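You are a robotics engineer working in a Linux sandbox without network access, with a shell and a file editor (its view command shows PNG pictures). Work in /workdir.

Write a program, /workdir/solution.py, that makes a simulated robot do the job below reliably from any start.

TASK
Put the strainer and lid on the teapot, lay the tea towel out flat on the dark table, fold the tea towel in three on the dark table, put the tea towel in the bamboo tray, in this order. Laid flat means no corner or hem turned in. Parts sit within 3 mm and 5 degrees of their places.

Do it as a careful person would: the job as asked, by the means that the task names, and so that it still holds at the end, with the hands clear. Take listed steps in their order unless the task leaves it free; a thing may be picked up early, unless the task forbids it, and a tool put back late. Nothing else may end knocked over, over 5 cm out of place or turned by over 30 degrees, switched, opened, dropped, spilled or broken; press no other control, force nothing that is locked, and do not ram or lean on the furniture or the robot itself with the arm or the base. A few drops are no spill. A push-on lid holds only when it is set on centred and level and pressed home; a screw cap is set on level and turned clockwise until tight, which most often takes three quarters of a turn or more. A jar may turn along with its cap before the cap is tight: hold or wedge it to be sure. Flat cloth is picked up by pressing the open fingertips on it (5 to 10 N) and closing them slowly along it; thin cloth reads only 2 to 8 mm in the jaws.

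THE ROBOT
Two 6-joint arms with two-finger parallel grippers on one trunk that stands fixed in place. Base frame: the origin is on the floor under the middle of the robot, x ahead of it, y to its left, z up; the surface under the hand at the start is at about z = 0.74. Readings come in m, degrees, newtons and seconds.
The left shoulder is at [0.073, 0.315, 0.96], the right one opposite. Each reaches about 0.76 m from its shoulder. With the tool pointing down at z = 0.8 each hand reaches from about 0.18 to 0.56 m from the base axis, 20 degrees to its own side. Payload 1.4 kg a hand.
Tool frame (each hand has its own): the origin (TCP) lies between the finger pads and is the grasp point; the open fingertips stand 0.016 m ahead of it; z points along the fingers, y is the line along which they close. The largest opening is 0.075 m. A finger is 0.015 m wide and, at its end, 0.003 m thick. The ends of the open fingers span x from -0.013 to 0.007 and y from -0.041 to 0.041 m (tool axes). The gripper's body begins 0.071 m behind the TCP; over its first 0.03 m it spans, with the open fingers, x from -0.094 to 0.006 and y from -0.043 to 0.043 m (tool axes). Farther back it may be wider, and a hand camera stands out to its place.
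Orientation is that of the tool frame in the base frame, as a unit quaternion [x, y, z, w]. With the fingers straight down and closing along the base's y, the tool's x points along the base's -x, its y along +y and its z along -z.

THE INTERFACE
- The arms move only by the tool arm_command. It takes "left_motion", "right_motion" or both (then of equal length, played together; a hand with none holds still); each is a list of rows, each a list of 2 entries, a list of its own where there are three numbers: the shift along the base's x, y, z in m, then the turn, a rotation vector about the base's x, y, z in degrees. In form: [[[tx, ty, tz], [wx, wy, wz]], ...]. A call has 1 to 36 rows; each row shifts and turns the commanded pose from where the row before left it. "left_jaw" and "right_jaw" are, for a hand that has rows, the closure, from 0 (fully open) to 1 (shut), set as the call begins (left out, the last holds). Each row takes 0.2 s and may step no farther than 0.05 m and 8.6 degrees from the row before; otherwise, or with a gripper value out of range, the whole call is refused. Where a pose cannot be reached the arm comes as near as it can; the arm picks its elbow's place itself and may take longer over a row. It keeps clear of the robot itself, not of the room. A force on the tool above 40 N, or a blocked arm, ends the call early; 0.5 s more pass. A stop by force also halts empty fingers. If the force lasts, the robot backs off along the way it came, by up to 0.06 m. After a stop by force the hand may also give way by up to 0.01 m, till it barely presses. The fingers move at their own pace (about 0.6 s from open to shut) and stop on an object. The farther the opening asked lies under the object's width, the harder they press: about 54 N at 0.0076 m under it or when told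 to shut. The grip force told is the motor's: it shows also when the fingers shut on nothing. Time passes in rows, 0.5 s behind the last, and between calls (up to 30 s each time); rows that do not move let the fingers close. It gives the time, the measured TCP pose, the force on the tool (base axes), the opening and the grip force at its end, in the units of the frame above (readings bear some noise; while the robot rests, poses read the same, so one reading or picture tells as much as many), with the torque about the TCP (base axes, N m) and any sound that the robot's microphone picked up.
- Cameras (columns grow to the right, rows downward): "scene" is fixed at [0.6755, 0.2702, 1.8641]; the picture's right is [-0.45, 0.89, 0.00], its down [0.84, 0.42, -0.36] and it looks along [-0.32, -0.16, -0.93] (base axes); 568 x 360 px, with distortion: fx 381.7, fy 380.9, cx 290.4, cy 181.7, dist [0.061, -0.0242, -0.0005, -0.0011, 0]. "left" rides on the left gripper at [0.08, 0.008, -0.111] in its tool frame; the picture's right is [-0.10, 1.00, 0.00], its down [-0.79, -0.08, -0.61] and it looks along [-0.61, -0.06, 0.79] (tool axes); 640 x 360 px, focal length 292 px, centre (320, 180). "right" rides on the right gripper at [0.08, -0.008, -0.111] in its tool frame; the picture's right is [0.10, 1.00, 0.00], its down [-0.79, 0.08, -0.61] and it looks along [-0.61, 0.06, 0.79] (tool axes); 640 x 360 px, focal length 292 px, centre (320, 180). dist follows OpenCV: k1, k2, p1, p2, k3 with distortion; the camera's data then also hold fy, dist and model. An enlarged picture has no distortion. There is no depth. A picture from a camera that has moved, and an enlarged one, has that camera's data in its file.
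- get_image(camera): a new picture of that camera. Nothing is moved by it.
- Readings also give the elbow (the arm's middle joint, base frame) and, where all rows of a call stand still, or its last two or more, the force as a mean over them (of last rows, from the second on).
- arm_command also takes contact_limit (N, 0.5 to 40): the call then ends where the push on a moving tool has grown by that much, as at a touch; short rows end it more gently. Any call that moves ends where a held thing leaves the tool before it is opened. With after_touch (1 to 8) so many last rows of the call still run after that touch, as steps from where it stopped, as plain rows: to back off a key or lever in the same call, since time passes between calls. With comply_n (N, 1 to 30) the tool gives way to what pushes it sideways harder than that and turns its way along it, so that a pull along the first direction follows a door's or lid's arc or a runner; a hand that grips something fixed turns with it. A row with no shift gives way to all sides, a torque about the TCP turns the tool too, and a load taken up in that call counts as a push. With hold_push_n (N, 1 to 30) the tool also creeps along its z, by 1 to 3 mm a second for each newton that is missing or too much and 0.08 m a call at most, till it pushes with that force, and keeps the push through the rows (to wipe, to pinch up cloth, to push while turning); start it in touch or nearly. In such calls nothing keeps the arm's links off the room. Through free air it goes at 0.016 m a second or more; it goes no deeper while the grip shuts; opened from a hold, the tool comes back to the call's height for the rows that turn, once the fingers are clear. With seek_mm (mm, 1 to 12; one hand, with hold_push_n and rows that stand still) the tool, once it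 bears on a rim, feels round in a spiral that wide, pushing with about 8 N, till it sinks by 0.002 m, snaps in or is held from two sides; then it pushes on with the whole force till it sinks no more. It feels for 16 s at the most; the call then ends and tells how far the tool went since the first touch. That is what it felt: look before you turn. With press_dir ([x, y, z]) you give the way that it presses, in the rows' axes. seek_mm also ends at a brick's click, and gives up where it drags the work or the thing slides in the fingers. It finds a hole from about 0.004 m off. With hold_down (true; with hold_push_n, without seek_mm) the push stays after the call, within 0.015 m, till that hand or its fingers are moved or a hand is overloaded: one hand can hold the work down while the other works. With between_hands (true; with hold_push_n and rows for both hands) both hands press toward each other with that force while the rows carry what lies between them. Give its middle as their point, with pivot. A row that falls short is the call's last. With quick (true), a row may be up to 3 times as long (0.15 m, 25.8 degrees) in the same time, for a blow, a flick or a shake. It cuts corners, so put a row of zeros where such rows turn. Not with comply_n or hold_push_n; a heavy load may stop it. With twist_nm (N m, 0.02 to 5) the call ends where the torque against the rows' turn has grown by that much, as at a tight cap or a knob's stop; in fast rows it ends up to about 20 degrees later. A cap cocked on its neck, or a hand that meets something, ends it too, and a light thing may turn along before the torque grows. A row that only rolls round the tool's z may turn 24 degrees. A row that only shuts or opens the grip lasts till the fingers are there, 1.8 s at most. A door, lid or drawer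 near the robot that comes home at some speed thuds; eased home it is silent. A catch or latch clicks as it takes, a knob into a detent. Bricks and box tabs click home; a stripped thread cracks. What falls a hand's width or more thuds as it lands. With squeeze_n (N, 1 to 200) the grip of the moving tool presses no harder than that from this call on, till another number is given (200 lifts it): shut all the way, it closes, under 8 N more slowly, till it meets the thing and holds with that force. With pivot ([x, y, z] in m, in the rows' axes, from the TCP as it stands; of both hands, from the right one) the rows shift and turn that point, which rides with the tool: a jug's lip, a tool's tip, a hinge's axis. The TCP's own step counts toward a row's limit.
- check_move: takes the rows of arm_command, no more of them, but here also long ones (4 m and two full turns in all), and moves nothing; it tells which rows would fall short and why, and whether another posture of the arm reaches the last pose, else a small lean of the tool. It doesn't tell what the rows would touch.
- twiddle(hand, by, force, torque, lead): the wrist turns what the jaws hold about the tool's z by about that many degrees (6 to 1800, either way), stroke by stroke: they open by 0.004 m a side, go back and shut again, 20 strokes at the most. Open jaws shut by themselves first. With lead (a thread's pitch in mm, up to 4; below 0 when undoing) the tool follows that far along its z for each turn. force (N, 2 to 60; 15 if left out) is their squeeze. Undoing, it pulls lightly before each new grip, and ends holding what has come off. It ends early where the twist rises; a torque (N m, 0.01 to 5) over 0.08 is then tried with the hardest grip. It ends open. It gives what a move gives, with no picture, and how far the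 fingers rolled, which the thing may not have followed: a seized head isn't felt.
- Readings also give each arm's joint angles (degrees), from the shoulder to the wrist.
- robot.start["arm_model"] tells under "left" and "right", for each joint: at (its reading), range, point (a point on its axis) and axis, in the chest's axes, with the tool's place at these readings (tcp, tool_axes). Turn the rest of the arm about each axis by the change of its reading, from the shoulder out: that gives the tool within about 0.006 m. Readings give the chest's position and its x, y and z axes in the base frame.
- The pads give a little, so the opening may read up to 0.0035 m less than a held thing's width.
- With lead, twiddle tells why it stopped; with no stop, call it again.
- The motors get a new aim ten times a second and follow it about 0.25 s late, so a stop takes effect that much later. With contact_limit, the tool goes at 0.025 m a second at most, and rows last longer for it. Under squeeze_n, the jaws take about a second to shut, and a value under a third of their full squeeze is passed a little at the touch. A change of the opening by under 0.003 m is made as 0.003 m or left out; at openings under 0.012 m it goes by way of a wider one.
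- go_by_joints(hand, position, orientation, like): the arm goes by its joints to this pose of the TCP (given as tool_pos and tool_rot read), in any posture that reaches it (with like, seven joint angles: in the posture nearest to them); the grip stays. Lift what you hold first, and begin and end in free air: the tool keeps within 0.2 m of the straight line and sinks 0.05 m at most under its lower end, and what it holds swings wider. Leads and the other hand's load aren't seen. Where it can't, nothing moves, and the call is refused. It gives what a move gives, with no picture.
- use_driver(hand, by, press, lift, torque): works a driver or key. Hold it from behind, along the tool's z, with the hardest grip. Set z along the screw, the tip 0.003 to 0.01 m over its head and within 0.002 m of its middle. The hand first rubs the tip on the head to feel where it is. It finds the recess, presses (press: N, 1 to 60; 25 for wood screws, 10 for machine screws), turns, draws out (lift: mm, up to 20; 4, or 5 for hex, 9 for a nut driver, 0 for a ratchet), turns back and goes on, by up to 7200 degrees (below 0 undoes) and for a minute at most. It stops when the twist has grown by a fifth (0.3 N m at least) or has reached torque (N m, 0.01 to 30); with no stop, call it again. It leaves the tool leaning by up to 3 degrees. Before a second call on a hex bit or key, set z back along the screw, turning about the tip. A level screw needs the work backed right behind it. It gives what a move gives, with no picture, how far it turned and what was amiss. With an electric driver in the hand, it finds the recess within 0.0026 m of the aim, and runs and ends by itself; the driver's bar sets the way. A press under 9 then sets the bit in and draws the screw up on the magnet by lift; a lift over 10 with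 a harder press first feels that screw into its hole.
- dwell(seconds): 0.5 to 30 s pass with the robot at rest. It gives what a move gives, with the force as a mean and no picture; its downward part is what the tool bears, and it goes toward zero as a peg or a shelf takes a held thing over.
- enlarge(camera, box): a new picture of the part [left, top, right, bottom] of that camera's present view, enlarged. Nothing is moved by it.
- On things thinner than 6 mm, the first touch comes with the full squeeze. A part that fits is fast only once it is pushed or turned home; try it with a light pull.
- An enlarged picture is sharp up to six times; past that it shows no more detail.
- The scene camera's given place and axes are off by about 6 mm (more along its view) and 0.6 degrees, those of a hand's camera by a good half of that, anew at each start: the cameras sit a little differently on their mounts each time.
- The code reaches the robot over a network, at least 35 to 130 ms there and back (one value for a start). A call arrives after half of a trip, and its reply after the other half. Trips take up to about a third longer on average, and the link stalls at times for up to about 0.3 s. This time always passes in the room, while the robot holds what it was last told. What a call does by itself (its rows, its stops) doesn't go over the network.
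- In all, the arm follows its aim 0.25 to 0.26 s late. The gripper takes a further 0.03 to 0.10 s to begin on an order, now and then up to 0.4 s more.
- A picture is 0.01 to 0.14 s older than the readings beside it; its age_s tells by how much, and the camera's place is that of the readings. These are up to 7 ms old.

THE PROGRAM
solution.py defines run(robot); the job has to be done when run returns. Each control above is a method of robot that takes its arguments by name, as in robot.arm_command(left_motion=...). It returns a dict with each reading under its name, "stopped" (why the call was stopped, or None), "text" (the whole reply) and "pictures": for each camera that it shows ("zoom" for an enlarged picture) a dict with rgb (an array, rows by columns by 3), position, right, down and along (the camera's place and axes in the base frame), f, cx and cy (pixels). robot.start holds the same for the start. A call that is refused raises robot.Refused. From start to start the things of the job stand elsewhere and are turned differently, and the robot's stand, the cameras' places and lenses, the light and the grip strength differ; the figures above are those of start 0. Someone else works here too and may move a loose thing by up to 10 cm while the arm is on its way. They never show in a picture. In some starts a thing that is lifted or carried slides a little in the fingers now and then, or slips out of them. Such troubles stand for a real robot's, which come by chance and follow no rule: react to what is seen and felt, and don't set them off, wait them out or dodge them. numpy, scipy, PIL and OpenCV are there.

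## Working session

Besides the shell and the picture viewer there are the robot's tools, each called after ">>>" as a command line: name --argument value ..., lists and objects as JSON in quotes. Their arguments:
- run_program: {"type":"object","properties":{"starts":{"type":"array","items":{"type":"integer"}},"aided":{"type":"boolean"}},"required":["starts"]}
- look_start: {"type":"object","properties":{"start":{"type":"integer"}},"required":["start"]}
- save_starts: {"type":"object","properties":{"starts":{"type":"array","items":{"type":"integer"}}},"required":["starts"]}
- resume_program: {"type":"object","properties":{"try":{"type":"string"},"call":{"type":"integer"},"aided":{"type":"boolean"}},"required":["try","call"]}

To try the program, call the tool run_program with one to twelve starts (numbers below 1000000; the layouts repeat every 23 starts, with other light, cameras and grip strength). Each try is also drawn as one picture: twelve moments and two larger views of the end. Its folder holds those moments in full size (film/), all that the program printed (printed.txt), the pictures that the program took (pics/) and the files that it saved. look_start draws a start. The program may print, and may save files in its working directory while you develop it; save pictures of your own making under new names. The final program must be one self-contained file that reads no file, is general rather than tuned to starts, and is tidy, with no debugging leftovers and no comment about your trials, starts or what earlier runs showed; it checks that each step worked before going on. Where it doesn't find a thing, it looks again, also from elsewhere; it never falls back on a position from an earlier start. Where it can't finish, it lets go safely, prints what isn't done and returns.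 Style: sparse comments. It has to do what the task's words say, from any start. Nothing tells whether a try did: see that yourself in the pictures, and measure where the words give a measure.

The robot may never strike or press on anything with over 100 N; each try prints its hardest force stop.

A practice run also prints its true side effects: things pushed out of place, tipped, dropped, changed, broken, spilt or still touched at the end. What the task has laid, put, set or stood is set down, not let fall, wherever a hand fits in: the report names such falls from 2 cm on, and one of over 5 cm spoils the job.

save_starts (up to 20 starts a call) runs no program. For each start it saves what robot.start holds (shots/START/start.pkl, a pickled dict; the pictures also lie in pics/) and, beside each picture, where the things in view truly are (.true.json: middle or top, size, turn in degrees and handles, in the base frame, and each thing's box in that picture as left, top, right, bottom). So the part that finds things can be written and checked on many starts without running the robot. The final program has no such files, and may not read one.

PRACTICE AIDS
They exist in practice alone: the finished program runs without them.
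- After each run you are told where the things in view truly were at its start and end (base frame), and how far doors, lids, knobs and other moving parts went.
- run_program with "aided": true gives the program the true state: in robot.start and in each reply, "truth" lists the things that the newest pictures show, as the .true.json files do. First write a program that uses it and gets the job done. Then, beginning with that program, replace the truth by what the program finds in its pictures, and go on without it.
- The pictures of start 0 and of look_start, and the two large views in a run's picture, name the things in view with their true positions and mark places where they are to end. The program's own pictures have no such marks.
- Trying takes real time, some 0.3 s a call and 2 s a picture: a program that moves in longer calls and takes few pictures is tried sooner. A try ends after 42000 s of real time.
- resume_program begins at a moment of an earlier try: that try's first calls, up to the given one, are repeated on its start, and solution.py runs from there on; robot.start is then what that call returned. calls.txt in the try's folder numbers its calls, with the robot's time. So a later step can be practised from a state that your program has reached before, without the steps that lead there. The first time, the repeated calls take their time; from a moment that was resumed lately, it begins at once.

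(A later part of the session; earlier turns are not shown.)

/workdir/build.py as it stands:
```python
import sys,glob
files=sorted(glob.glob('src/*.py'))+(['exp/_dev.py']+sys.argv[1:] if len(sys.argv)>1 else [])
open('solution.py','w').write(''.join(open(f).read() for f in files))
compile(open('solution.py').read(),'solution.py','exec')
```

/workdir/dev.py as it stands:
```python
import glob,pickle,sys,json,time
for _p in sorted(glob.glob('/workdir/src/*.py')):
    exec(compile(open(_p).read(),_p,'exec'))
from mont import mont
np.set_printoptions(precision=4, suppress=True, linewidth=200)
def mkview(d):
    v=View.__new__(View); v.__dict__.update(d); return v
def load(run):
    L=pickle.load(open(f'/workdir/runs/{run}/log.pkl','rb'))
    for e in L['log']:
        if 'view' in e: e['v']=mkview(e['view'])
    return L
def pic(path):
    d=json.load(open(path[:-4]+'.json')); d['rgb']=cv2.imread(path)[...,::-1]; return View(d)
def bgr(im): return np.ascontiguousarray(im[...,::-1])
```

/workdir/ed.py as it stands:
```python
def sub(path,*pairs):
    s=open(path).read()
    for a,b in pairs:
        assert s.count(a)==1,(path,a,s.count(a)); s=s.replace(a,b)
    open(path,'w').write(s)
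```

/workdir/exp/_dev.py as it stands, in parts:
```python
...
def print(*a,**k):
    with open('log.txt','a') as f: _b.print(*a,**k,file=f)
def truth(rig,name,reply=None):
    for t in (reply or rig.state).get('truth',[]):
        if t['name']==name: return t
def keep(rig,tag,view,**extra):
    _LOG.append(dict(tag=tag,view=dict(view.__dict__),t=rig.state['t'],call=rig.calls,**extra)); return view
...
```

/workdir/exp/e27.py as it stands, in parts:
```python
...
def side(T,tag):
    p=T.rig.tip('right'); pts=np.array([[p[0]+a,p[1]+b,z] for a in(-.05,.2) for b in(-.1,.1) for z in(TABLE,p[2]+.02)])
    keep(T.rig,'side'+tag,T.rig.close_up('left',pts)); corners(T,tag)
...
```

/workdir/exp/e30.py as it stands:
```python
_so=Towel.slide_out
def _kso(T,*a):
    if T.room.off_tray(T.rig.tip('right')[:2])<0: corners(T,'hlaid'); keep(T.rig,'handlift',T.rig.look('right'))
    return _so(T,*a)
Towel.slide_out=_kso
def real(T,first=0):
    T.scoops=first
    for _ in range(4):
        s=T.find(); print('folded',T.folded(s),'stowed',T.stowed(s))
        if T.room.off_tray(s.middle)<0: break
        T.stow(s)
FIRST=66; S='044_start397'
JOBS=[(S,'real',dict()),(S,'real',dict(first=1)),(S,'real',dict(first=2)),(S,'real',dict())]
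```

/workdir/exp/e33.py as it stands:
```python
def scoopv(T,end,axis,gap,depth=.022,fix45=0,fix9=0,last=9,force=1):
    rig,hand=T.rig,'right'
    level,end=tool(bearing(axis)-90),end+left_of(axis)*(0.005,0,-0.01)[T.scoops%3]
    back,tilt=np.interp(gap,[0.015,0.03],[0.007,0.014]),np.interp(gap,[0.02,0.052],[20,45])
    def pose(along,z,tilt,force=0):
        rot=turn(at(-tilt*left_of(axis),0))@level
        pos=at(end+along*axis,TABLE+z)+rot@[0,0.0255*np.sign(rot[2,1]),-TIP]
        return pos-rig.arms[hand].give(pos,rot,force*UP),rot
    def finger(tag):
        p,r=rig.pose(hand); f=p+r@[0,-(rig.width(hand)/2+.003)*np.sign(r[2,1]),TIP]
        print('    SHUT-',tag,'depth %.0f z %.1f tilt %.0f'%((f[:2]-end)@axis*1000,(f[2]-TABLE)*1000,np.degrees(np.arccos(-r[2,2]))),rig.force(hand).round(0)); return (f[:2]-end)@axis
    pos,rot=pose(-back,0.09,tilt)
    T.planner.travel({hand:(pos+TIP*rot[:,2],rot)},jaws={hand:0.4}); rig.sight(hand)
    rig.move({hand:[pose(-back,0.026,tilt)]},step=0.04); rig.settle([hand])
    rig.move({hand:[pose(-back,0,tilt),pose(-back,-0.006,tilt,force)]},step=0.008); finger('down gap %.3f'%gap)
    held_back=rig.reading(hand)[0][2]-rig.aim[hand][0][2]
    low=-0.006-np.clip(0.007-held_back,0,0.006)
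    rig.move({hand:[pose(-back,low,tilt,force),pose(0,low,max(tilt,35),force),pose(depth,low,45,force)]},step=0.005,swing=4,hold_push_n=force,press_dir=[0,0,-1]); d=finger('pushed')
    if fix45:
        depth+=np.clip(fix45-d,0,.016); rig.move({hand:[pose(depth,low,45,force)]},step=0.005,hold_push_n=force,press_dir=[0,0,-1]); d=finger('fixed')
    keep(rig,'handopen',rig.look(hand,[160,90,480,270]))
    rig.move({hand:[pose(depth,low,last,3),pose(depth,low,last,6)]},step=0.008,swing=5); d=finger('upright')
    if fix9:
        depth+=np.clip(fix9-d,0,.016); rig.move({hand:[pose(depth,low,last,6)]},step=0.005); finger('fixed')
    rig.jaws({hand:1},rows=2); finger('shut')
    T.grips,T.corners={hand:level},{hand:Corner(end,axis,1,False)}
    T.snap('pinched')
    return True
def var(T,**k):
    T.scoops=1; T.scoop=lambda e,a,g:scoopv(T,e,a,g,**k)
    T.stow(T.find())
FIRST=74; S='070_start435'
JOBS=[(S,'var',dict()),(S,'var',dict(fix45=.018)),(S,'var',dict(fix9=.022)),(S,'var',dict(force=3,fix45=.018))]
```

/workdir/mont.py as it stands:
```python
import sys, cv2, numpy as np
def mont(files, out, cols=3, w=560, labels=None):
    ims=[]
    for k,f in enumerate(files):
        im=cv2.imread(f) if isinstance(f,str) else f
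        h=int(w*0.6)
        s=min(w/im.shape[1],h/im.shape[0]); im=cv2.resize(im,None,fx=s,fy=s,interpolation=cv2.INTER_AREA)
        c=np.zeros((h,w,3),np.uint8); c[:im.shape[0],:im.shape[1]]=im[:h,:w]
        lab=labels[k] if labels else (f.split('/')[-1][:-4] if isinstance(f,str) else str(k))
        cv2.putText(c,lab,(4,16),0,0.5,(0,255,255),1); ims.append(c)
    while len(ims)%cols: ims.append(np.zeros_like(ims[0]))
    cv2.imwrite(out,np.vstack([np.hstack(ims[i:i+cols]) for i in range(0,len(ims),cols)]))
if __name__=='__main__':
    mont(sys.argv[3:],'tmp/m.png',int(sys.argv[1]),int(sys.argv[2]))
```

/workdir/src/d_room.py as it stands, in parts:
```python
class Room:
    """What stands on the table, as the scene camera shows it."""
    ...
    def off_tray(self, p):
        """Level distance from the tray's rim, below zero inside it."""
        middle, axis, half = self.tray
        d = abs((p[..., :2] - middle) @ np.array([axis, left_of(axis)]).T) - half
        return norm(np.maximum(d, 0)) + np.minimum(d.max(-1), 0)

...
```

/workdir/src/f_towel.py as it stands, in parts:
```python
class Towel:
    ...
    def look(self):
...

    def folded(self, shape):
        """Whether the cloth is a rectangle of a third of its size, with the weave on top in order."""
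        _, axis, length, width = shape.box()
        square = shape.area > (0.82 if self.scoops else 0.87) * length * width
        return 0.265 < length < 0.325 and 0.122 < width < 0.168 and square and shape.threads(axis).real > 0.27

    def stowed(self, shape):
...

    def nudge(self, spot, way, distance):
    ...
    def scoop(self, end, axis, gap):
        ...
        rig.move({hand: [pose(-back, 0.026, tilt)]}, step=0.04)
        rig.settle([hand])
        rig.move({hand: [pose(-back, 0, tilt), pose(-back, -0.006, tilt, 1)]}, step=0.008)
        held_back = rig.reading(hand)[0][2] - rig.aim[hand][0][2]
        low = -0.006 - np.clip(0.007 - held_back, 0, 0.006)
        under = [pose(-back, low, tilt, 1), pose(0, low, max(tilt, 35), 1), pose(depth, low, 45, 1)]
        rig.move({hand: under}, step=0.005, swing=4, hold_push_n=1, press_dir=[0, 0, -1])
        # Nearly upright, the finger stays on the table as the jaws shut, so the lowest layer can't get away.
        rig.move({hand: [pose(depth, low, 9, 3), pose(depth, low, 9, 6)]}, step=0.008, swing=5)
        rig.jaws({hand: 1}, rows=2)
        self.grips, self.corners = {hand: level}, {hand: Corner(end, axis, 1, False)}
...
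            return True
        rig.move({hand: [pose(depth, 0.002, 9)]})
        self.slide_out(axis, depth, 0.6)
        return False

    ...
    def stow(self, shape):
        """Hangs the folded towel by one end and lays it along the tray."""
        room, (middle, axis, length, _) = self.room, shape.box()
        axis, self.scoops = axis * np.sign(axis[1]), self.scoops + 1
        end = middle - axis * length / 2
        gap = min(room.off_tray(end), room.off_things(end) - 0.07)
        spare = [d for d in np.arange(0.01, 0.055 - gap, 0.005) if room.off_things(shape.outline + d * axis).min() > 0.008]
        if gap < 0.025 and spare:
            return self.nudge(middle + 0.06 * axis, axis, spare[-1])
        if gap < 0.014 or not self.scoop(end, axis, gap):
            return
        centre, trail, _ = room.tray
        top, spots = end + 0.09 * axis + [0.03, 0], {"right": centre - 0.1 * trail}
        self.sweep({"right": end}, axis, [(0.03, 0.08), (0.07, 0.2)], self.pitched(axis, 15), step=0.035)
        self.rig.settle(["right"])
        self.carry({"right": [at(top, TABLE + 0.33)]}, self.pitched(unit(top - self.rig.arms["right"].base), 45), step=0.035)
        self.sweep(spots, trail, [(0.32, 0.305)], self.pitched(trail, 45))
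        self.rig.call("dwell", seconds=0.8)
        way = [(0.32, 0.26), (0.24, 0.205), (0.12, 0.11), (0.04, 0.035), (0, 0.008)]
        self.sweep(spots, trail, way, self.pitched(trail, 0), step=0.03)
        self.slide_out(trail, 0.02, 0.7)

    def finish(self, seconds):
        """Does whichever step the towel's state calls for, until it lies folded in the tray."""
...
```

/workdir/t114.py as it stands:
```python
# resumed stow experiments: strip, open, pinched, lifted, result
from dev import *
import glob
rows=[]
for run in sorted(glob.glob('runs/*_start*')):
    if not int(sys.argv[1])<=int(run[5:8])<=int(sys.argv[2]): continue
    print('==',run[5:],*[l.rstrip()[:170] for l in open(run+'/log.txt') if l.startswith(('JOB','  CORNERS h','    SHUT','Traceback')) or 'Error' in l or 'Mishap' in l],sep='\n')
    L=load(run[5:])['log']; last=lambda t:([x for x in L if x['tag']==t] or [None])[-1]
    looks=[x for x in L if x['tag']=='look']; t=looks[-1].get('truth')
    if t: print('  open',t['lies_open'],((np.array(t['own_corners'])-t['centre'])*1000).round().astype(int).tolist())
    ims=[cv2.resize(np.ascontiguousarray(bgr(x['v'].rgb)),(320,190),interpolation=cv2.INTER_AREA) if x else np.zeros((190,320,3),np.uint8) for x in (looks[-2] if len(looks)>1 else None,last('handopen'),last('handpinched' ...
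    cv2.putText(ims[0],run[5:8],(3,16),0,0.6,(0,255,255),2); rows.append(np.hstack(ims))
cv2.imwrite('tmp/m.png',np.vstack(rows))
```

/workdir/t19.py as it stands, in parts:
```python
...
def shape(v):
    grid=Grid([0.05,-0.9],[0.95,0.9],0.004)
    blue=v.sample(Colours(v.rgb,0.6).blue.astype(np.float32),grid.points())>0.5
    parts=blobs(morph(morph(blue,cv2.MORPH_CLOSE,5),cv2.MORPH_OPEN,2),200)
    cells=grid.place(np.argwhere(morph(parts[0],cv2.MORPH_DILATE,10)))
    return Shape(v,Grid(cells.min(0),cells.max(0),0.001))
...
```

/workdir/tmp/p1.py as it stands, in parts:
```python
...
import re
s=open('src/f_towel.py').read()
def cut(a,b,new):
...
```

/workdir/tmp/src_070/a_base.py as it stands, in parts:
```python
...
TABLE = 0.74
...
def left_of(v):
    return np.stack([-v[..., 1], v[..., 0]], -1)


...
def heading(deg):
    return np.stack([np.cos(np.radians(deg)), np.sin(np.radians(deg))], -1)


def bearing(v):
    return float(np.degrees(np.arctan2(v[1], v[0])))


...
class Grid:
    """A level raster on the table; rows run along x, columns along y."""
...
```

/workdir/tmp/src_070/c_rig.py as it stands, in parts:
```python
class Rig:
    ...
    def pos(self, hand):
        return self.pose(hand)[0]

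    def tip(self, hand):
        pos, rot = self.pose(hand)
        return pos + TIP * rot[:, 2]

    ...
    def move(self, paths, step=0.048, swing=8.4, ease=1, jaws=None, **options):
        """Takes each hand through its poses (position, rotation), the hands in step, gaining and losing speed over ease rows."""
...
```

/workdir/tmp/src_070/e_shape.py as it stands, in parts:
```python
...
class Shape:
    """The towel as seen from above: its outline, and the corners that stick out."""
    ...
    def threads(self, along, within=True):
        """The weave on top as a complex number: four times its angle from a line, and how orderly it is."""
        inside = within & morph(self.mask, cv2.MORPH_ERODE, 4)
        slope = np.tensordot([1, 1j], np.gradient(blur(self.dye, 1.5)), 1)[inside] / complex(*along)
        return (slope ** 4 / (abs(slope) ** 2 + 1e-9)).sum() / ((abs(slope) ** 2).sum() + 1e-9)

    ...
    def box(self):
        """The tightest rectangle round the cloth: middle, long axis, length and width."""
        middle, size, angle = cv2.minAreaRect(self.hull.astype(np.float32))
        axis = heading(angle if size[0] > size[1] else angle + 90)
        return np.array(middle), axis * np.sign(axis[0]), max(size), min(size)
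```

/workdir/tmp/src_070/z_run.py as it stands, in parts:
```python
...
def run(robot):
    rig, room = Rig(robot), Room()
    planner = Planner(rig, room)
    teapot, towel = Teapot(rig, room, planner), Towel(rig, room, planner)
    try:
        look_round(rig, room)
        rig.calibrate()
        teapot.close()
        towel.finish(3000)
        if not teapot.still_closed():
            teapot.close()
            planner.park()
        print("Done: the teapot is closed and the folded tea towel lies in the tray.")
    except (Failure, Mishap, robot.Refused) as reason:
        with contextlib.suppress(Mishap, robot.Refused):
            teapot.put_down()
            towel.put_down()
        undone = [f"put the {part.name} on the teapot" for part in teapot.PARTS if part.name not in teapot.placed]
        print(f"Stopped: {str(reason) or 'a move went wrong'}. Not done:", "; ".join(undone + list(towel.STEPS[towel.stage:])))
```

View /workdir/tmp/m.png

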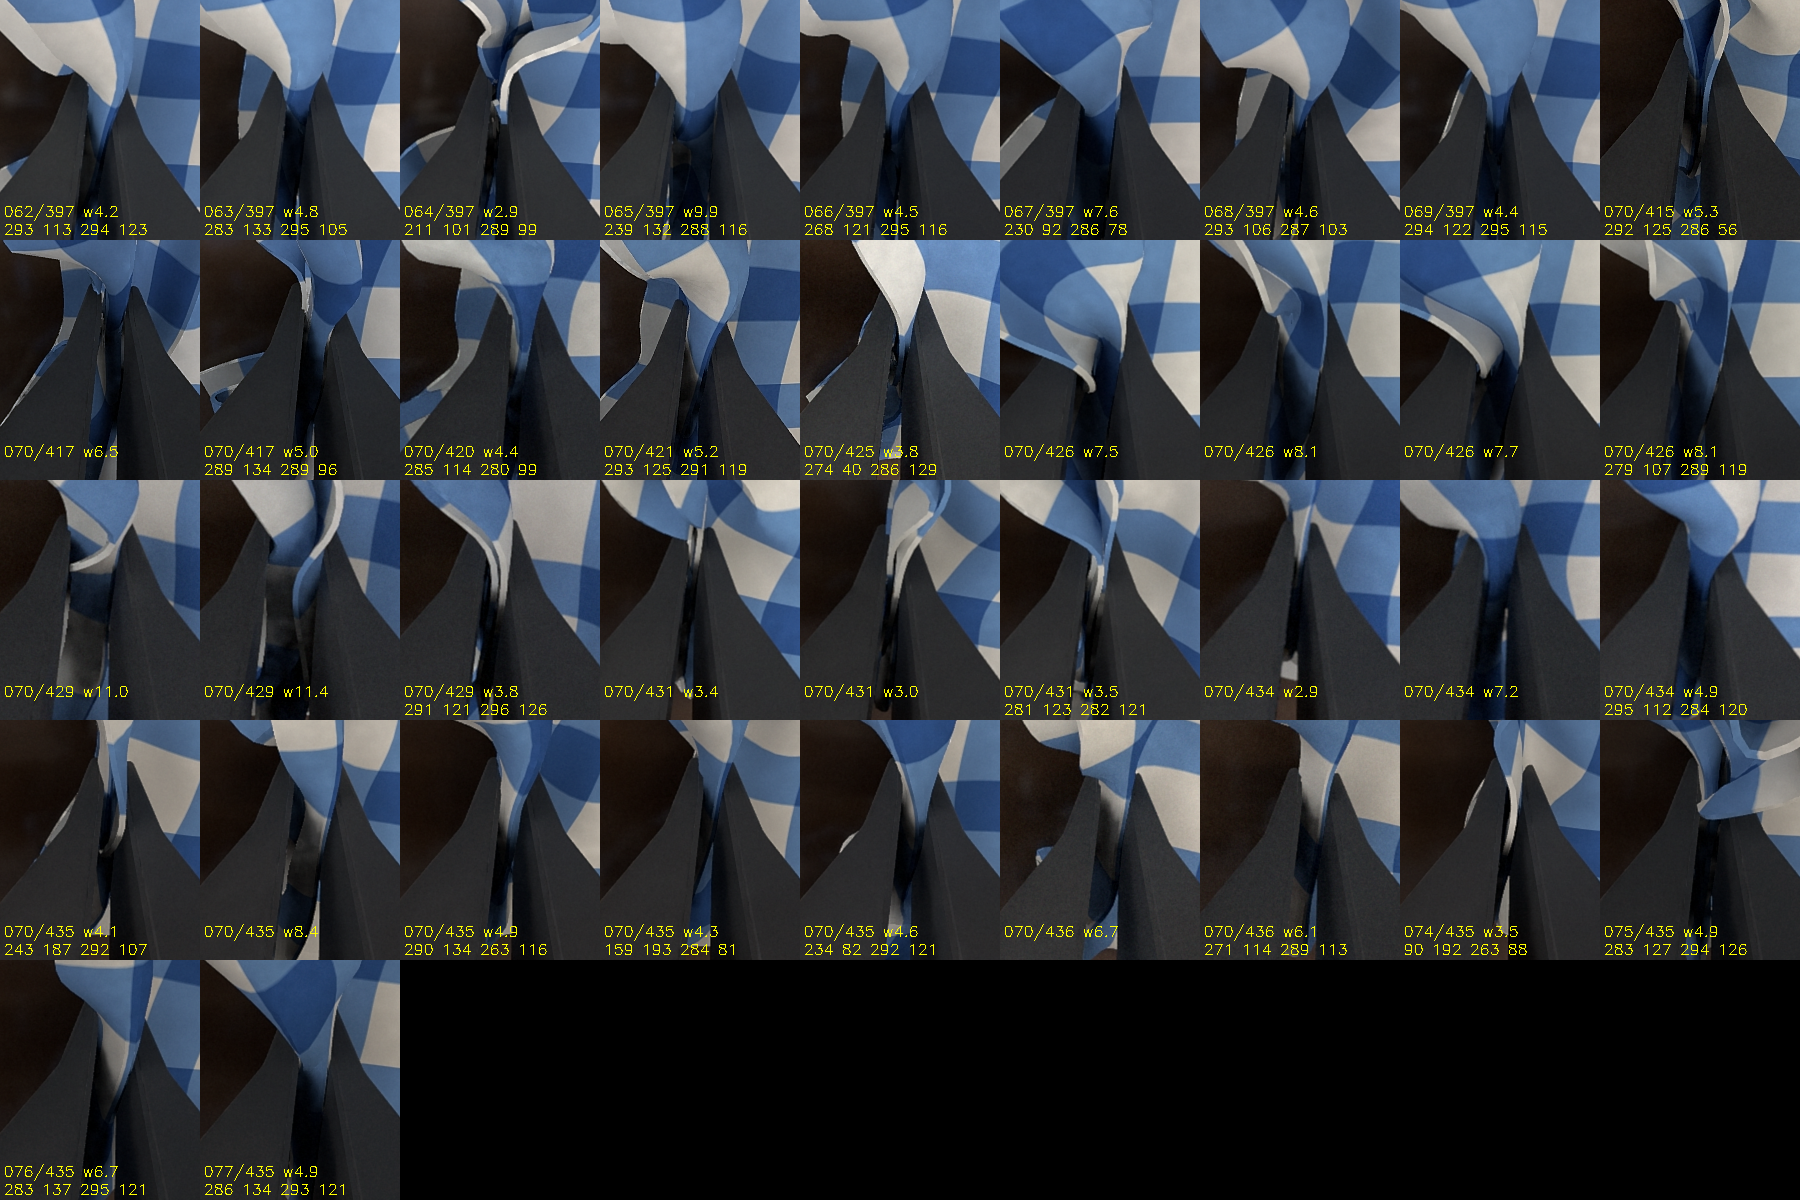

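```bash
cd /workdir; python3 - <<'E'
from ed import sub
sub('exp/e33.py',("    rig.move({hand:[pose(depth,low,last,3),pose(depth,low,last,6)]},step=0.008,swing=5); d=finger('upright')\n",
"""    rig.move({hand:[pose(depth,low,last,3)]},step=0.008,swing=5); d=finger('turned')
    depth+=np.clip(fix3-d,0,.02); rig.move({hand:[pose(depth,low,last,3),pose(depth,low,last,6)]},step=0.006); d=finger('upright')
"""),("fix9=0,","fix9=0,fix3=0,"),
("def var(T,**k):\n    T.scoops=1;","""def var(T,scoops=1,wait=0,**k):
    c=T.rig.call
    def cs(tag):
        t=truth(T.rig,'tea towel',c('get_image',camera='right'))
        if t: print('  CORNERS',tag,((np.array(t['own_corners'])-T.rig.tip('right'))*1000).round().astype(int).tolist())
    def call(name,**a):
        if name=='dwell':
            cs('h0')
            for _ in range(wait): c('dwell',seconds=.5); cs('h')
        r=c(name,**a)
        if name=='dwell': cs('h1'); keep(T.rig,'handlift',T.rig.look('right'))
        return r
    T.rig.call=call
    T.scoops=scoops;"""),
("FIRST=74","FIRST=78"),("JOBS=[(S,'var',dict()),(S,'var',dict(fix45=.018)),(S,'var',dict(fix9=.022)),(S,'var',dict(force=3,fix45=.018))]",
"JOBS=[(S,'var',dict(fix3=.022,wait=5)),(S,'var',dict(fix3=.022,scoops=0,wait=5)),(S,'var',dict(fix3=.022,scoops=2)),(S,'var',dict(fix3=.022))]"))
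E
sed -i "s/^def _kso(T,\*a):/def _kso(T,*a):/; s/corners(T,'hlaid'); keep(T.rig,'handlift',T.rig.look('right'))/corners(T,'hlaid')/" exp/_stow.py
python3 build.py exp/_res.py exp/_stow.py exp/e33.py
```

```text
(no output)
```

>>> resume_program --try "runs/070_start435" --call 141 --aided true

```text
start 435: the program ran to its end; ended at 263 s after 39 calls; force stops 0; side effects: none; picture: runs/078_start435/film.png
truly, at the start (base frame, m): teapot middle [0.468, 0.095, 0.778], turned -16.0 degrees; tea strainer middle [0.414, 0.454, 0.77], turned 95.0 degrees; teapot lid middle [0.401, 0.255, 0.757], turned 0.0 degrees; tea towel middle [0.509, -0.153, 0.761], its own corners [[0.428, -0.064, 0.741], [0.457, -0.166, 0.741], [0.625, -0.223, 0.741], [0.499, -0.21, 0.789]], 21% lying open; dark table top [0.585, -0.1, 0.74], turned -90.0 degrees; towel tray top [0.51, -0.46, 0.746], turned -90.0 degrees; bamboo tray middle [0.51, -0.46, 0.751], turned -90.0 degrees
truly, at the end (base frame, m): teapot middle [0.468, 0.095, 0.778], turned -16.0 degrees; teapot lid middle [0.469, 0.095, 0.836], turned -20.0 degrees; tea towel middle [0.525, -0.453, 0.751], its own corners [[0.679, -0.515, 0.752], [0.394, -0.501, 0.747], [0.382, -0.386, 0.753], [0.674, -0.421, 0.768]], 35% lying open; dark table top [0.585, -0.1, 0.74], turned -90.0 degrees; towel tray top [0.51, -0.46, 0.746], turned -90.0 degrees; bamboo tray middle [0.51, -0.46, 0.751], turned -90.0 degrees
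```

>>> resume_program --try "runs/070_start435" --call 141 --aided true

```text
start 435: the program ran to its end; ended at 260 s after 39 calls; force stops 0; side effects: none; picture: runs/079_start435/film.png
truly, at the start (base frame, m): teapot middle [0.468, 0.095, 0.778], turned -16.0 degrees; tea strainer middle [0.414, 0.454, 0.77], turned 95.0 degrees; teapot lid middle [0.401, 0.255, 0.757], turned 0.0 degrees; tea towel middle [0.509, -0.153, 0.761], its own corners [[0.428, -0.064, 0.741], [0.457, -0.166, 0.741], [0.625, -0.223, 0.741], [0.499, -0.21, 0.789]], 21% lying open; dark table top [0.585, -0.1, 0.74], turned -90.0 degrees; towel tray top [0.51, -0.46, 0.746], turned -90.0 degrees; bamboo tray middle [0.51, -0.46, 0.751], turned -90.0 degrees
truly, at the end (base frame, m): teapot middle [0.468, 0.095, 0.778], turned -16.0 degrees; teapot lid middle [0.469, 0.095, 0.836], turned -20.0 degrees; tea towel middle [0.528, -0.462, 0.75], its own corners [[0.672, -0.532, 0.747], [0.391, -0.511, 0.747], [0.387, -0.383, 0.763], [0.679, -0.427, 0.762]], 35% lying open; dark table top [0.585, -0.1, 0.74], turned -90.0 degrees; towel tray top [0.51, -0.46, 0.746], turned -90.0 degrees; bamboo tray middle [0.51, -0.46, 0.751], turned -90.0 degrees
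```

>>> resume_program --try "runs/070_start435" --call 141 --aided true

```text
start 435: the program ran to its end; ended at 257 s after 29 calls; force stops 0; side effects: none; picture: runs/080_start435/film.png
truly, at the start (base frame, m): teapot middle [0.468, 0.095, 0.778], turned -16.0 degrees; tea strainer middle [0.414, 0.454, 0.77], turned 95.0 degrees; teapot lid middle [0.401, 0.255, 0.757], turned 0.0 degrees; tea towel middle [0.509, -0.153, 0.761], its own corners [[0.428, -0.064, 0.741], [0.457, -0.166, 0.741], [0.625, -0.223, 0.741], [0.499, -0.21, 0.789]], 21% lying open; dark table top [0.585, -0.1, 0.74], turned -90.0 degrees; towel tray top [0.51, -0.46, 0.746], turned -90.0 degrees; bamboo tray middle [0.51, -0.46, 0.751], turned -90.0 degrees
truly, at the end (base frame, m): teapot middle [0.468, 0.095, 0.778], turned -16.0 degrees; teapot lid middle [0.469, 0.095, 0.836], turned -20.0 degrees; tea towel middle [0.548, -0.452, 0.752], its own corners [[0.717, -0.334, 0.741], [0.527, -0.481, 0.747], [0.391, -0.388, 0.748], [0.681, -0.44, 0.755]], 44% lying open; dark table top [0.585, -0.1, 0.74], turned -90.0 degrees; towel tray top [0.51, -0.46, 0.746], turned -90.0 degrees; bamboo tray middle [0.51, -0.46, 0.751], turned -90.0 degrees
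```

>>> resume_program --try "runs/070_start435" --call 141 --aided true

```text
start 435: the program ran to its end; ended at 254 s after 29 calls; force stops 0; side effects: none; picture: runs/081_start435/film.png
truly, at the start (base frame, m): teapot middle [0.468, 0.095, 0.778], turned -16.0 degrees; tea strainer middle [0.414, 0.454, 0.77], turned 95.0 degrees; teapot lid middle [0.401, 0.255, 0.757], turned 0.0 degrees; tea towel middle [0.509, -0.153, 0.761], its own corners [[0.428, -0.064, 0.741], [0.457, -0.166, 0.741], [0.625, -0.223, 0.741], [0.499, -0.21, 0.789]], 21% lying open; dark table top [0.585, -0.1, 0.74], turned -90.0 degrees; towel tray top [0.51, -0.46, 0.746], turned -90.0 degrees; bamboo tray middle [0.51, -0.46, 0.751], turned -90.0 degrees
truly, at the end (base frame, m): teapot middle [0.468, 0.095, 0.778], turned -16.0 degrees; teapot lid middle [0.469, 0.095, 0.836], turned -20.0 degrees; tea towel middle [0.532, -0.452, 0.751], its own corners [[0.689, -0.479, 0.772], [0.41, -0.485, 0.747], [0.392, -0.376, 0.76], [0.679, -0.436, 0.763]], 37% lying open; dark table top [0.585, -0.1, 0.74], turned -90.0 degrees; towel tray top [0.51, -0.46, 0.746], turned -90.0 degrees; bamboo tray middle [0.51, -0.46, 0.751], turned -90.0 degrees
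```

```bash
cd /workdir; python3 t114.py 78 81 | cut -c1-140
```

```text
==
078_start435
JOB 0 ('070_start435', 'var', {'fix3': 0.022, 'wait': 5}) 01:00:40
    SHUT- down gap 0.043 depth -13 z -5.7 tilt 38 [-3.  1.  3.]
    SHUT- pushed depth 9 z -6.5 tilt 44 [ 2. -1.  2.]
    SHUT- turned depth 16 z -5.7 tilt 8 [-8. -1.  8.]
    SHUT- upright depth 17 z -5.9 tilt 8 [ 4. -2. 11.]
    SHUT r z=0.737 F=11 lean=8 open=45 w=8.4
    SHUT- shut depth 38 z -6.2 tilt 8 [ 0. -2. 10.]
  CORNERS h0 [[0, -100, -248], [-16, -31, 2], [-59, 62, -44], [34, -9, -254]]
  CORNERS h [[-13, -93, -251], [-16, -31, 1], [-58, 58, -46], [7, -7, -257]]
  CORNERS h [[-10, -88, -253], [-17, -31, 1], [-56, 57, -49], [24, 0, -256]]
  CORNERS h [[-7, -87, -253], [-17, -31, 1], [-56, 56, -49], [20, 2, -256]]
  CORNERS h [[-9, -92, -252], [-17, -31, 1], [-57, 58, -48], [18, -1, -256]]
  CORNERS h [[-9, -90, -252], [-17, -31, 1], [-57, 57, -48], [19, -1, -256]]
  CORNERS h1 [[-9, -91, -252], [-17, -31, 1], [-57, 57, -48], [19, -1, -256]]
  open 0.35 [[154, -62, 1], [-131, -48, -4], [-143, 67, 2], [149, 32, 17]]
==
079_start435
JOB 1 ('070_start435', 'var', {'fix3': 0.022, 'scoops': 0, 'wait': 5}) 01:03:59
    SHUT- down gap 0.043 depth -13 z -5.5 tilt 38 [-10.   3.   4.]
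    SHUT- pushed depth 11 z -6.2 tilt 43 [-9. -0.  7.]
    SHUT- turned depth 17 z -4.9 tilt 8 [ 5. -1.  7.]
    SHUT- upright depth 17 z -5.7 tilt 8 [ 6. -2. 11.]
    SHUT r z=0.738 F=11 lean=8 open=45 w=5.5
    SHUT- shut depth 41 z -5.5 tilt 9 [ 2. -2. 10.]
  CORNERS h0 [[18, -106, -240], [-32, -35, -2], [-62, 59, -36], [24, -14, -251]]
  CORNERS h [[-2, -94, -247], [-32, -35, -4], [-62, 62, -35], [-4, -7, -254]]
  CORNERS h [[18, -88, -246], [-32, -35, -4], [-62, 62, -35], [7, -4, -254]]
  CORNERS h [[9, -90, -247], [-32, -35, -4], [-62, 62, -35], [5, -4, -254]]
  CORNERS h [[10, -90, -247], [-32, -35, -4], [-62, 62, -35], [6, -4, -253]]
  CORNERS h [[9, -90, -247], [-33, -35, -3], [-63, 61, -35], [5, -4, -253]]
  CORNERS h1 [[9, -90, -247], [-33, -35, -4], [-63, 61, -35], [6, -3, -253]]
  open 0.35 [[144, -70, -3], [-137, -49, -3], [-141, 79, 13], [151, 35, 12]]
==
080_start435
JOB 2 ('070_start435', 'var', {'fix3': 0.022, 'scoops': 2}) 01:06:52
    SHUT- down gap 0.043 depth -12 z -5.9 tilt 38 [-4.  2.  3.]
    SHUT- pushed depth 10 z -6.3 tilt 44 [-1. -2.  4.]
    SHUT- turned depth 17 z -5.2 tilt 9 [ 5. -1.  7.]
    SHUT- upright depth 18 z -5.5 tilt 8 [ 5. -2. 10.]
    SHUT r z=0.738 F=10 lean=8 open=45 w=4.6
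    SHUT- shut depth 37 z -5.2 tilt 8 [ 0. -2. 10.]
  CORNERS h0 [[-24, 88, -300], [-102, 39, -176], [-60, 49, -29], [32, -16, -259]]
  CORNERS h1 [[-25, 87, -301], [-80, 76, -178], [-59, 50, -30], [17, -11, -261]]
  open 0.44 [[169, 118, -11], [-21, -29, -5], [-157, 64, -4], [133, 12, 3]]
==
081_start435
JOB 3 ('070_start435', 'var', {'fix3': 0.022}) 01:09:19
    SHUT- down gap 0.043 depth -12 z -6.0 tilt 38 [-3.  2.  4.]
    SHUT- pushed depth 9 z -6.2 tilt 43 [-2. -3.  6.]
    SHUT- turned depth 10 z -5.8 tilt 7 [ 3. -2.  6.]
    SHUT- upright depth 11 z -6.5 tilt 6 [ 4. -4. 11.]
    SHUT r z=0.736 F=11 lean=6 open=45 w=3.2
    SHUT- shut depth 47 z -5.0 tilt 9 [ 3. -3. 10.]
  CORNERS h0 [[5, -49, -281], [-48, 1, -19], [-66, 49, -27], [37, 4, -251]]
  CORNERS h1 [[-19, -40, -283], [-48, 1, -18], [-66, 47, -27], [20, 2, -252]]
  open 0.37 [[157, -27, 21], [-122, -33, -4], [-140, 76, 9], [147, 16, 12]]
```

View /workdir/tmp/m.png

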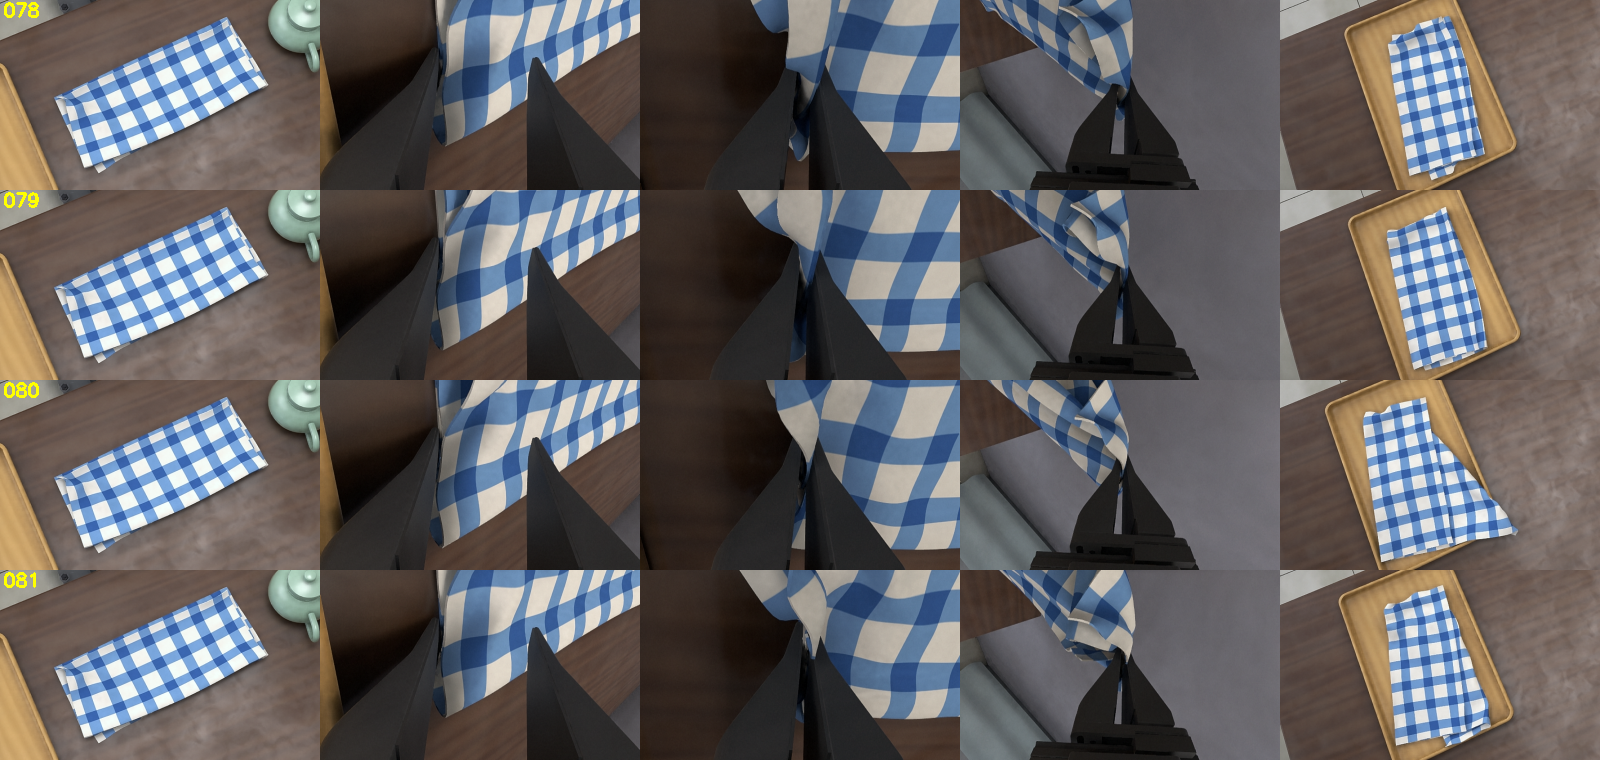

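```bash
cd /workdir; python3 - <<'E'
from ed import sub
sub('src/f_towel.py',("""        rig.move({hand: [pose(depth, low, 9, 3), pose(depth, low, 9, 6)]}, step=0.008, swing=5)
""","""        rig.move({hand: [pose(depth, low, 9, 3)]}, step=0.008, swing=5)
        depth += np.clip((pose(depth, low, 9)[0] - rig.pos(hand))[:2] @ axis + 0.002, 0, 0.01)
        rig.move({hand: [pose(depth, low, 9, 3), pose(depth, low, 9, 6)]}, step=0.006)
"""),
("""        return self.folded(shape) and self.room.off_tray(shape.hull).max() < -0.004
""","""        return self.folded(shape, 0.33) and self.room.off_tray(shape.hull).max() < -0.004
"""),
("    def folded(self, shape):","    def folded(self, shape, order=0.27):"),("shape.threads(axis).real > 0.27","shape.threads(axis).real > order"))
sub('src/z_run.py',("towel.finish(3000)","towel.finish(4000)"))
sub('exp/e30.py',("FIRST=66; S='044_start397'","FIRST=82; S='070_start435'"),("JOBS=[(S,'real',dict()),(S,'real',dict(first=1)),(S,'real',dict(first=2)),(S,'real',dict())]","JOBS=[(S,'real',dict(first=1)),(S,'real',dict(first=2)),(S,'real',dict())]"))
E
sed -n '/def scoop/,/def slide_out/p' src/f_towel.py; ls runs | tail -1; python3 build.py exp/_res.py exp/_stow.py exp/e30.py
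```

```text
    def scoop(self, end, axis, gap):
        """Slides a finger of the right hand under an end of the folded towel, and pinches; whether it holds all layers."""
        rig, hand = self.rig, "right"
        level, end = tool(bearing(axis) - 90), end + left_of(axis) * (0.005, 0, -0.01)[self.scoops % 3]
        back, tilt = np.interp(gap, [0.015, 0.03], [0.007, 0.014]), np.interp(gap, [0.02, 0.052], [20, 45])
        depth = 0.022

        def pose(along, z, tilt, force=0):
            rot = turn(at(-tilt * left_of(axis), 0)) @ level
            pos = at(end + along * axis, TABLE + z) + rot @ [0, 0.0255 * np.sign(rot[2, 1]), -TIP]
            return pos - rig.arms[hand].give(pos, rot, force * UP), rot

        pos, rot = pose(-back, 0.09, tilt)
        self.planner.travel({hand: (pos + TIP * rot[:, 2], rot)}, jaws={hand: 0.4})
        if norm((rig.pos(hand) - pos)[:2]) > 0.03:
            return False
        rig.sight(hand)
        rig.move({hand: [pose(-back, 0.026, tilt)]}, step=0.04)
        rig.settle([hand])
        rig.move({hand: [pose(-back, 0, tilt), pose(-back, -0.006, tilt, 1)]}, step=0.008)
        held_back = rig.reading(hand)[0][2] - rig.aim[hand][0][2]
        low = -0.006 - np.clip(0.007 - held_back, 0, 0.006)
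        under = [pose(-back, low, tilt, 1), pose(0, low, max(tilt, 35), 1), pose(depth, low, 45, 1)]
        rig.move({hand: under}, step=0.005, swing=4, hold_push_n=1, press_dir=[0, 0, -1])
        # Nearly upright, the finger stays on the table as the jaws shut, so the lowest layer can't get away.
        rig.move({hand: [pose(depth, low, 9, 3)]}, step=0.008, swing=5)
        depth += np.clip((pose(depth, low, 9)[0] - rig.pos(hand))[:2] @ axis + 0.002, 0, 0.01)
        rig.move({hand: [pose(depth, low, 9, 3), pose(depth, low, 9, 6)]}, step=0.006)
        rig.jaws({hand: 1}, rows=2)
        self.grips, self.corners = {hand: level}, {hand: Corner(end, axis, 1, False)}
        if 3.8 - 0.15 * self.scoops < 1000 * rig.width(hand) < 8 + 0.5 * self.scoops:
            return True
        rig.move({hand: [pose(depth, 0.002, 9)]})
        self.slide_out(axis, depth, 0.6)
        return False

    def slide_out(self, axis, distance, closure):
081_start435
```

>>> resume_program --try "runs/070_start435" --call 141 --aided true

```text
start 435: the program ran to its end; ended at 262 s after 27 calls; force stops 0; side effects: none; picture: runs/082_start435/film.png
truly, at the start (base frame, m): teapot middle [0.468, 0.095, 0.778], turned -16.0 degrees; tea strainer middle [0.414, 0.454, 0.77], turned 95.0 degrees; teapot lid middle [0.401, 0.255, 0.757], turned 0.0 degrees; tea towel middle [0.509, -0.153, 0.761], its own corners [[0.428, -0.064, 0.741], [0.457, -0.166, 0.741], [0.625, -0.223, 0.741], [0.499, -0.21, 0.789]], 21% lying open; dark table top [0.585, -0.1, 0.74], turned -90.0 degrees; towel tray top [0.51, -0.46, 0.746], turned -90.0 degrees; bamboo tray middle [0.51, -0.46, 0.751], turned -90.0 degrees
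truly, at the end (base frame, m): teapot middle [0.468, 0.095, 0.778], turned -16.0 degrees; teapot lid middle [0.469, 0.095, 0.836], turned -20.0 degrees; tea towel middle [0.551, -0.454, 0.752], its own corners [[0.73, -0.353, 0.75], [0.546, -0.47, 0.747], [0.403, -0.376, 0.748], [0.683, -0.457, 0.756]], 44% lying open; dark table top [0.585, -0.1, 0.74], turned -90.0 degrees; towel tray top [0.51, -0.46, 0.746], turned -90.0 degrees; bamboo tray middle [0.51, -0.46, 0.751], turned -90.0 degrees
```

>>> resume_program --try "runs/070_start435" --call 141 --aided true

```text
start 435: the program ran to its end; ended at 257 s after 27 calls; force stops 0; side effects: none; picture: runs/083_start435/film.png
truly, at the start (base frame, m): teapot middle [0.468, 0.095, 0.778], turned -16.0 degrees; tea strainer middle [0.414, 0.454, 0.77], turned 95.0 degrees; teapot lid middle [0.401, 0.255, 0.757], turned 0.0 degrees; tea towel middle [0.509, -0.153, 0.761], its own corners [[0.428, -0.064, 0.741], [0.457, -0.166, 0.741], [0.625, -0.223, 0.741], [0.499, -0.21, 0.789]], 21% lying open; dark table top [0.585, -0.1, 0.74], turned -90.0 degrees; towel tray top [0.51, -0.46, 0.746], turned -90.0 degrees; bamboo tray middle [0.51, -0.46, 0.751], turned -90.0 degrees
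truly, at the end (base frame, m): teapot middle [0.468, 0.095, 0.778], turned -16.0 degrees; teapot lid middle [0.469, 0.095, 0.836], turned -20.0 degrees; tea towel middle [0.516, -0.472, 0.751], its own corners [[0.663, -0.544, 0.749], [0.375, -0.516, 0.748], [0.382, -0.385, 0.77], [0.667, -0.447, 0.759]], 35% lying open; dark table top [0.585, -0.1, 0.74], turned -90.0 degrees; towel tray top [0.51, -0.46, 0.746], turned -90.0 degrees; bamboo tray middle [0.51, -0.46, 0.751], turned -90.0 degrees
```

>>> resume_program --try "runs/070_start435" --call 141 --aided true

```text
start 435: the program ran to its end; ended at 258 s after 27 calls; force stops 0; side effects: none; picture: runs/084_start435/film.png
truly, at the start (base frame, m): teapot middle [0.468, 0.095, 0.778], turned -16.0 degrees; tea strainer middle [0.414, 0.454, 0.77], turned 95.0 degrees; teapot lid middle [0.401, 0.255, 0.757], turned 0.0 degrees; tea towel middle [0.509, -0.153, 0.761], its own corners [[0.428, -0.064, 0.741], [0.457, -0.166, 0.741], [0.625, -0.223, 0.741], [0.499, -0.21, 0.789]], 21% lying open; dark table top [0.585, -0.1, 0.74], turned -90.0 degrees; towel tray top [0.51, -0.46, 0.746], turned -90.0 degrees; bamboo tray middle [0.51, -0.46, 0.751], turned -90.0 degrees
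truly, at the end (base frame, m): teapot middle [0.468, 0.095, 0.778], turned -16.0 degrees; teapot lid middle [0.469, 0.095, 0.836], turned -20.0 degrees; tea towel middle [0.513, -0.47, 0.751], its own corners [[0.656, -0.55, 0.752], [0.367, -0.515, 0.75], [0.375, -0.387, 0.77], [0.655, -0.427, 0.771]], 33% lying open; dark table top [0.585, -0.1, 0.74], turned -90.0 degrees; towel tray top [0.51, -0.46, 0.746], turned -90.0 degrees; bamboo tray middle [0.51, -0.46, 0.751], turned -90.0 degrees
```

```bash
cd /workdir; python3 t114.py 82 90 | grep -v CORNERS | cut -c1-140; grep -h "^folded" runs/08[2-9]*/log.txt
```

```text
==
082_start435
JOB 0 ('070_start435', 'real', {'first': 1}) 01:21:49
    SHUT r z=0.736 F=11 lean=6 open=45 w=8.1
  open 0.44 [[179, 101, -2], [-5, -16, -5], [-148, 78, -4], [132, -3, 4]]
==
083_start435
JOB 1 ('070_start435', 'real', {'first': 2}) 01:24:36
    SHUT r z=0.737 F=11 lean=7 open=45 w=9.0
  open 0.35 [[147, -72, -2], [-141, -44, -3], [-134, 87, 19], [151, 25, 8]]
==
084_start435
JOB 2 ('070_start435', 'real', {}) 01:27:14
    SHUT r z=0.738 F=11 lean=8 open=45 w=8.4
  open 0.33 [[143, -80, 1], [-146, -45, -1], [-138, 83, 19], [142, 43, 20]]
folded True stowed False
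folded False stowed False
folded True stowed False
folded True stowed False
folded True stowed False
folded True stowed True
```

View /workdir/tmp/m.png

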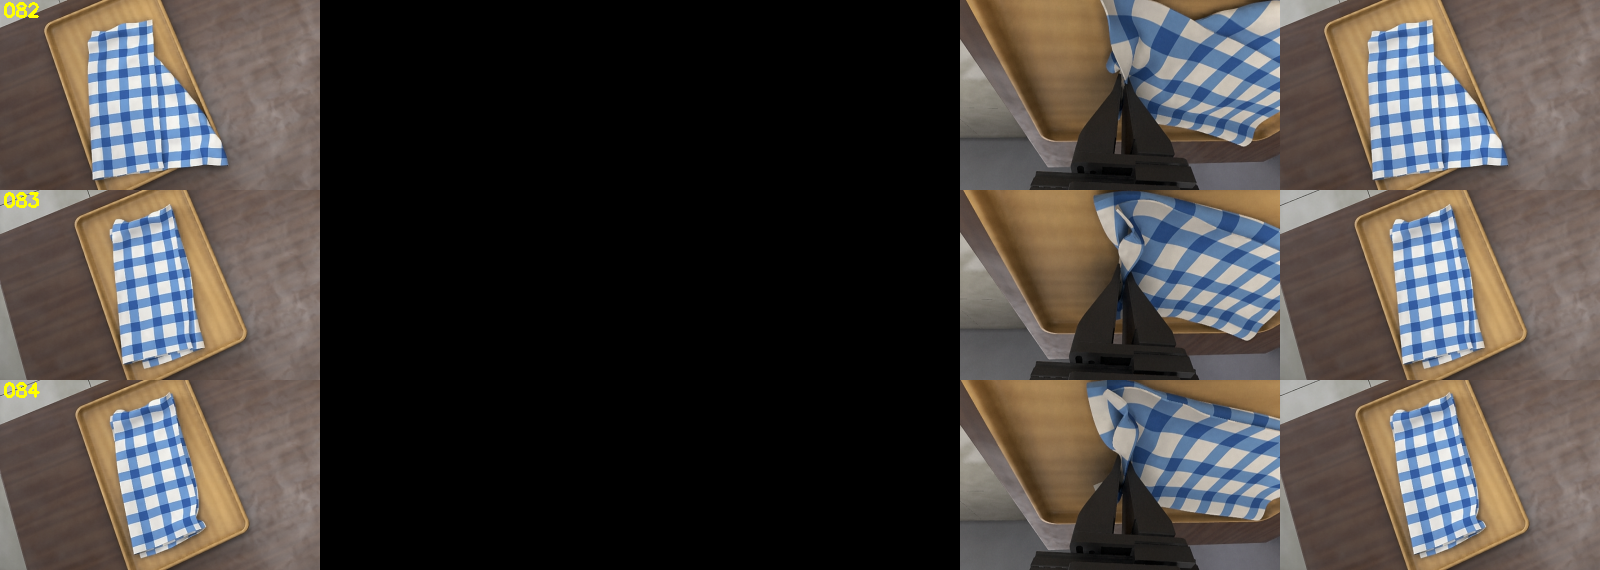

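```bash
cd /workdir; cat > t124.py <<'E'
from dev import *
import glob
for run in sorted(sum((glob.glob(f'runs/{r}_start*') for r in sys.argv[1].split(',')),[])):
    L=load(run[5:])['log']; a=[x for x in L if x['tag']=='look'][-1]; room=Room(); room.__dict__.update(a['room']); c,trail,half=room.tray
    if room.off_tray(np.array(a['truth']['centre']))>0: continue
    g=Grid(c-[.22,.15],c+[.22,.15],.001); s=Shape(a['v'],g); m,axis,l,w=s.box()
    if w>.17: continue
    cam=a['v'].pos; k=1-.009/(cam[2]-TABLE); fix=lambda p:cam[:2]+(p-cam[:2])*k
    uv=lambda p:np.round((fix(p)-c)@np.array([trail,left_of(trail)]).T*1000)
    print(run[5:],'tray',c.round(2),'near',uv(m-axis*l/2),'far',uv(m+axis*l/2),'off %.0f -> %.0f'%(room.off_tray(s.hull).max()*1000,room.off_tray(fix(s.hull)).max()*1000))
E
python3 t124.py 070,066,068,069,075,076,077,078,079,081,083,084
```

```text
066_start397 tray [ 0.4  -0.45] near [-151.   13.] far [146. -10.] off -34 -> -37
068_start397 tray [ 0.4  -0.45] near [-145.   31.] far [151. -14.] off -30 -> -28
069_start397 tray [ 0.4  -0.45] near [-153.   12.] far [146.  -1.] off -32 -> -34
070_start415 tray [ 0.46 -0.45] near [-142.    2.] far [155.   9.] off -29 -> -30
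070_start417 tray [ 0.41 -0.46] near [-151.   23.] far [149.  12.] off -29 -> -26
070_start420 tray [ 0.42 -0.46] near [-156.    9.] far [140.   9.] off -28 -> -30
070_start421 tray [ 0.52 -0.41] near [-139.    8.] far [160. -13.] off -19 -> -21
070_start425 tray [ 0.46 -0.32] near [-128.   16.] far [187.   1.] off 1 -> 0
070_start426 tray [ 0.51 -0.31] near [-160.   15.] far [137.  11.] off -28 -> -28
070_start429 tray [ 0.45 -0.51] near [-136.    3.] far [161.  11.] off -25 -> -25
070_start431 tray [ 0.49 -0.47] near [-137.   -3.] far [165.  -3.] off -23 -> -25
070_start434 tray [ 0.41 -0.5 ] near [-157.   11.] far [158.  -0.] off -29 -> -31
070_start435 tray [ 0.53 -0.47] near [-140.   -1.] far [160. -10.] off -28 -> -28
070_start436 tray [ 0.52 -0.41] near [-137.   27.] far [162. -16.] off -15 -> -18
075_start435 tray [ 0.52 -0.47] near [-145.   23.] far [172. -13.] off -14 -> -14
076_start435 tray [ 0.52 -0.47] near [-135.   28.] far [170. -22.] off -13 -> -13
077_start435 tray [ 0.52 -0.47] near [-146.   22.] far [174. -12.] off -14 -> -14
078_start435 tray [ 0.52 -0.47] near [-136.   30.] far [173. -18.] off -18 -> -18
079_start435 tray [ 0.52 -0.47] near [-135.   19.] far [168. -17.] off -17 -> -17
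083_start435 tray [ 0.52 -0.47] near [-145.   14.] far [159. -43.] off -0 -> -3
084_start435 tray [ 0.52 -0.47] near [-147.    9.] far [153. -29.] off -17 -> -19
```

```bash
cd /workdir; python3 - <<'E'
from ed import sub
sub('src/f_towel.py',("""        top, spots = end + 0.09 * axis + [0.03, 0], {"right": centre - 0.1 * trail}
""","""        top, spots = end + 0.09 * axis + [0.03, 0], {"right": centre - 0.105 * trail - 0.007 * left_of(trail)}
        # Near full stretch the hand turns outward, and the free end hangs off to that side.
        trail = heading(bearing(trail) + np.interp(centre[0], [0.45, 0.52], [1, 5]))
"""))
sub('exp/e30.py',("FIRST=82","FIRST=85"))
E
python3 build.py exp/_res.py exp/_stow.py exp/e30.py
```

```text
(no output)
```

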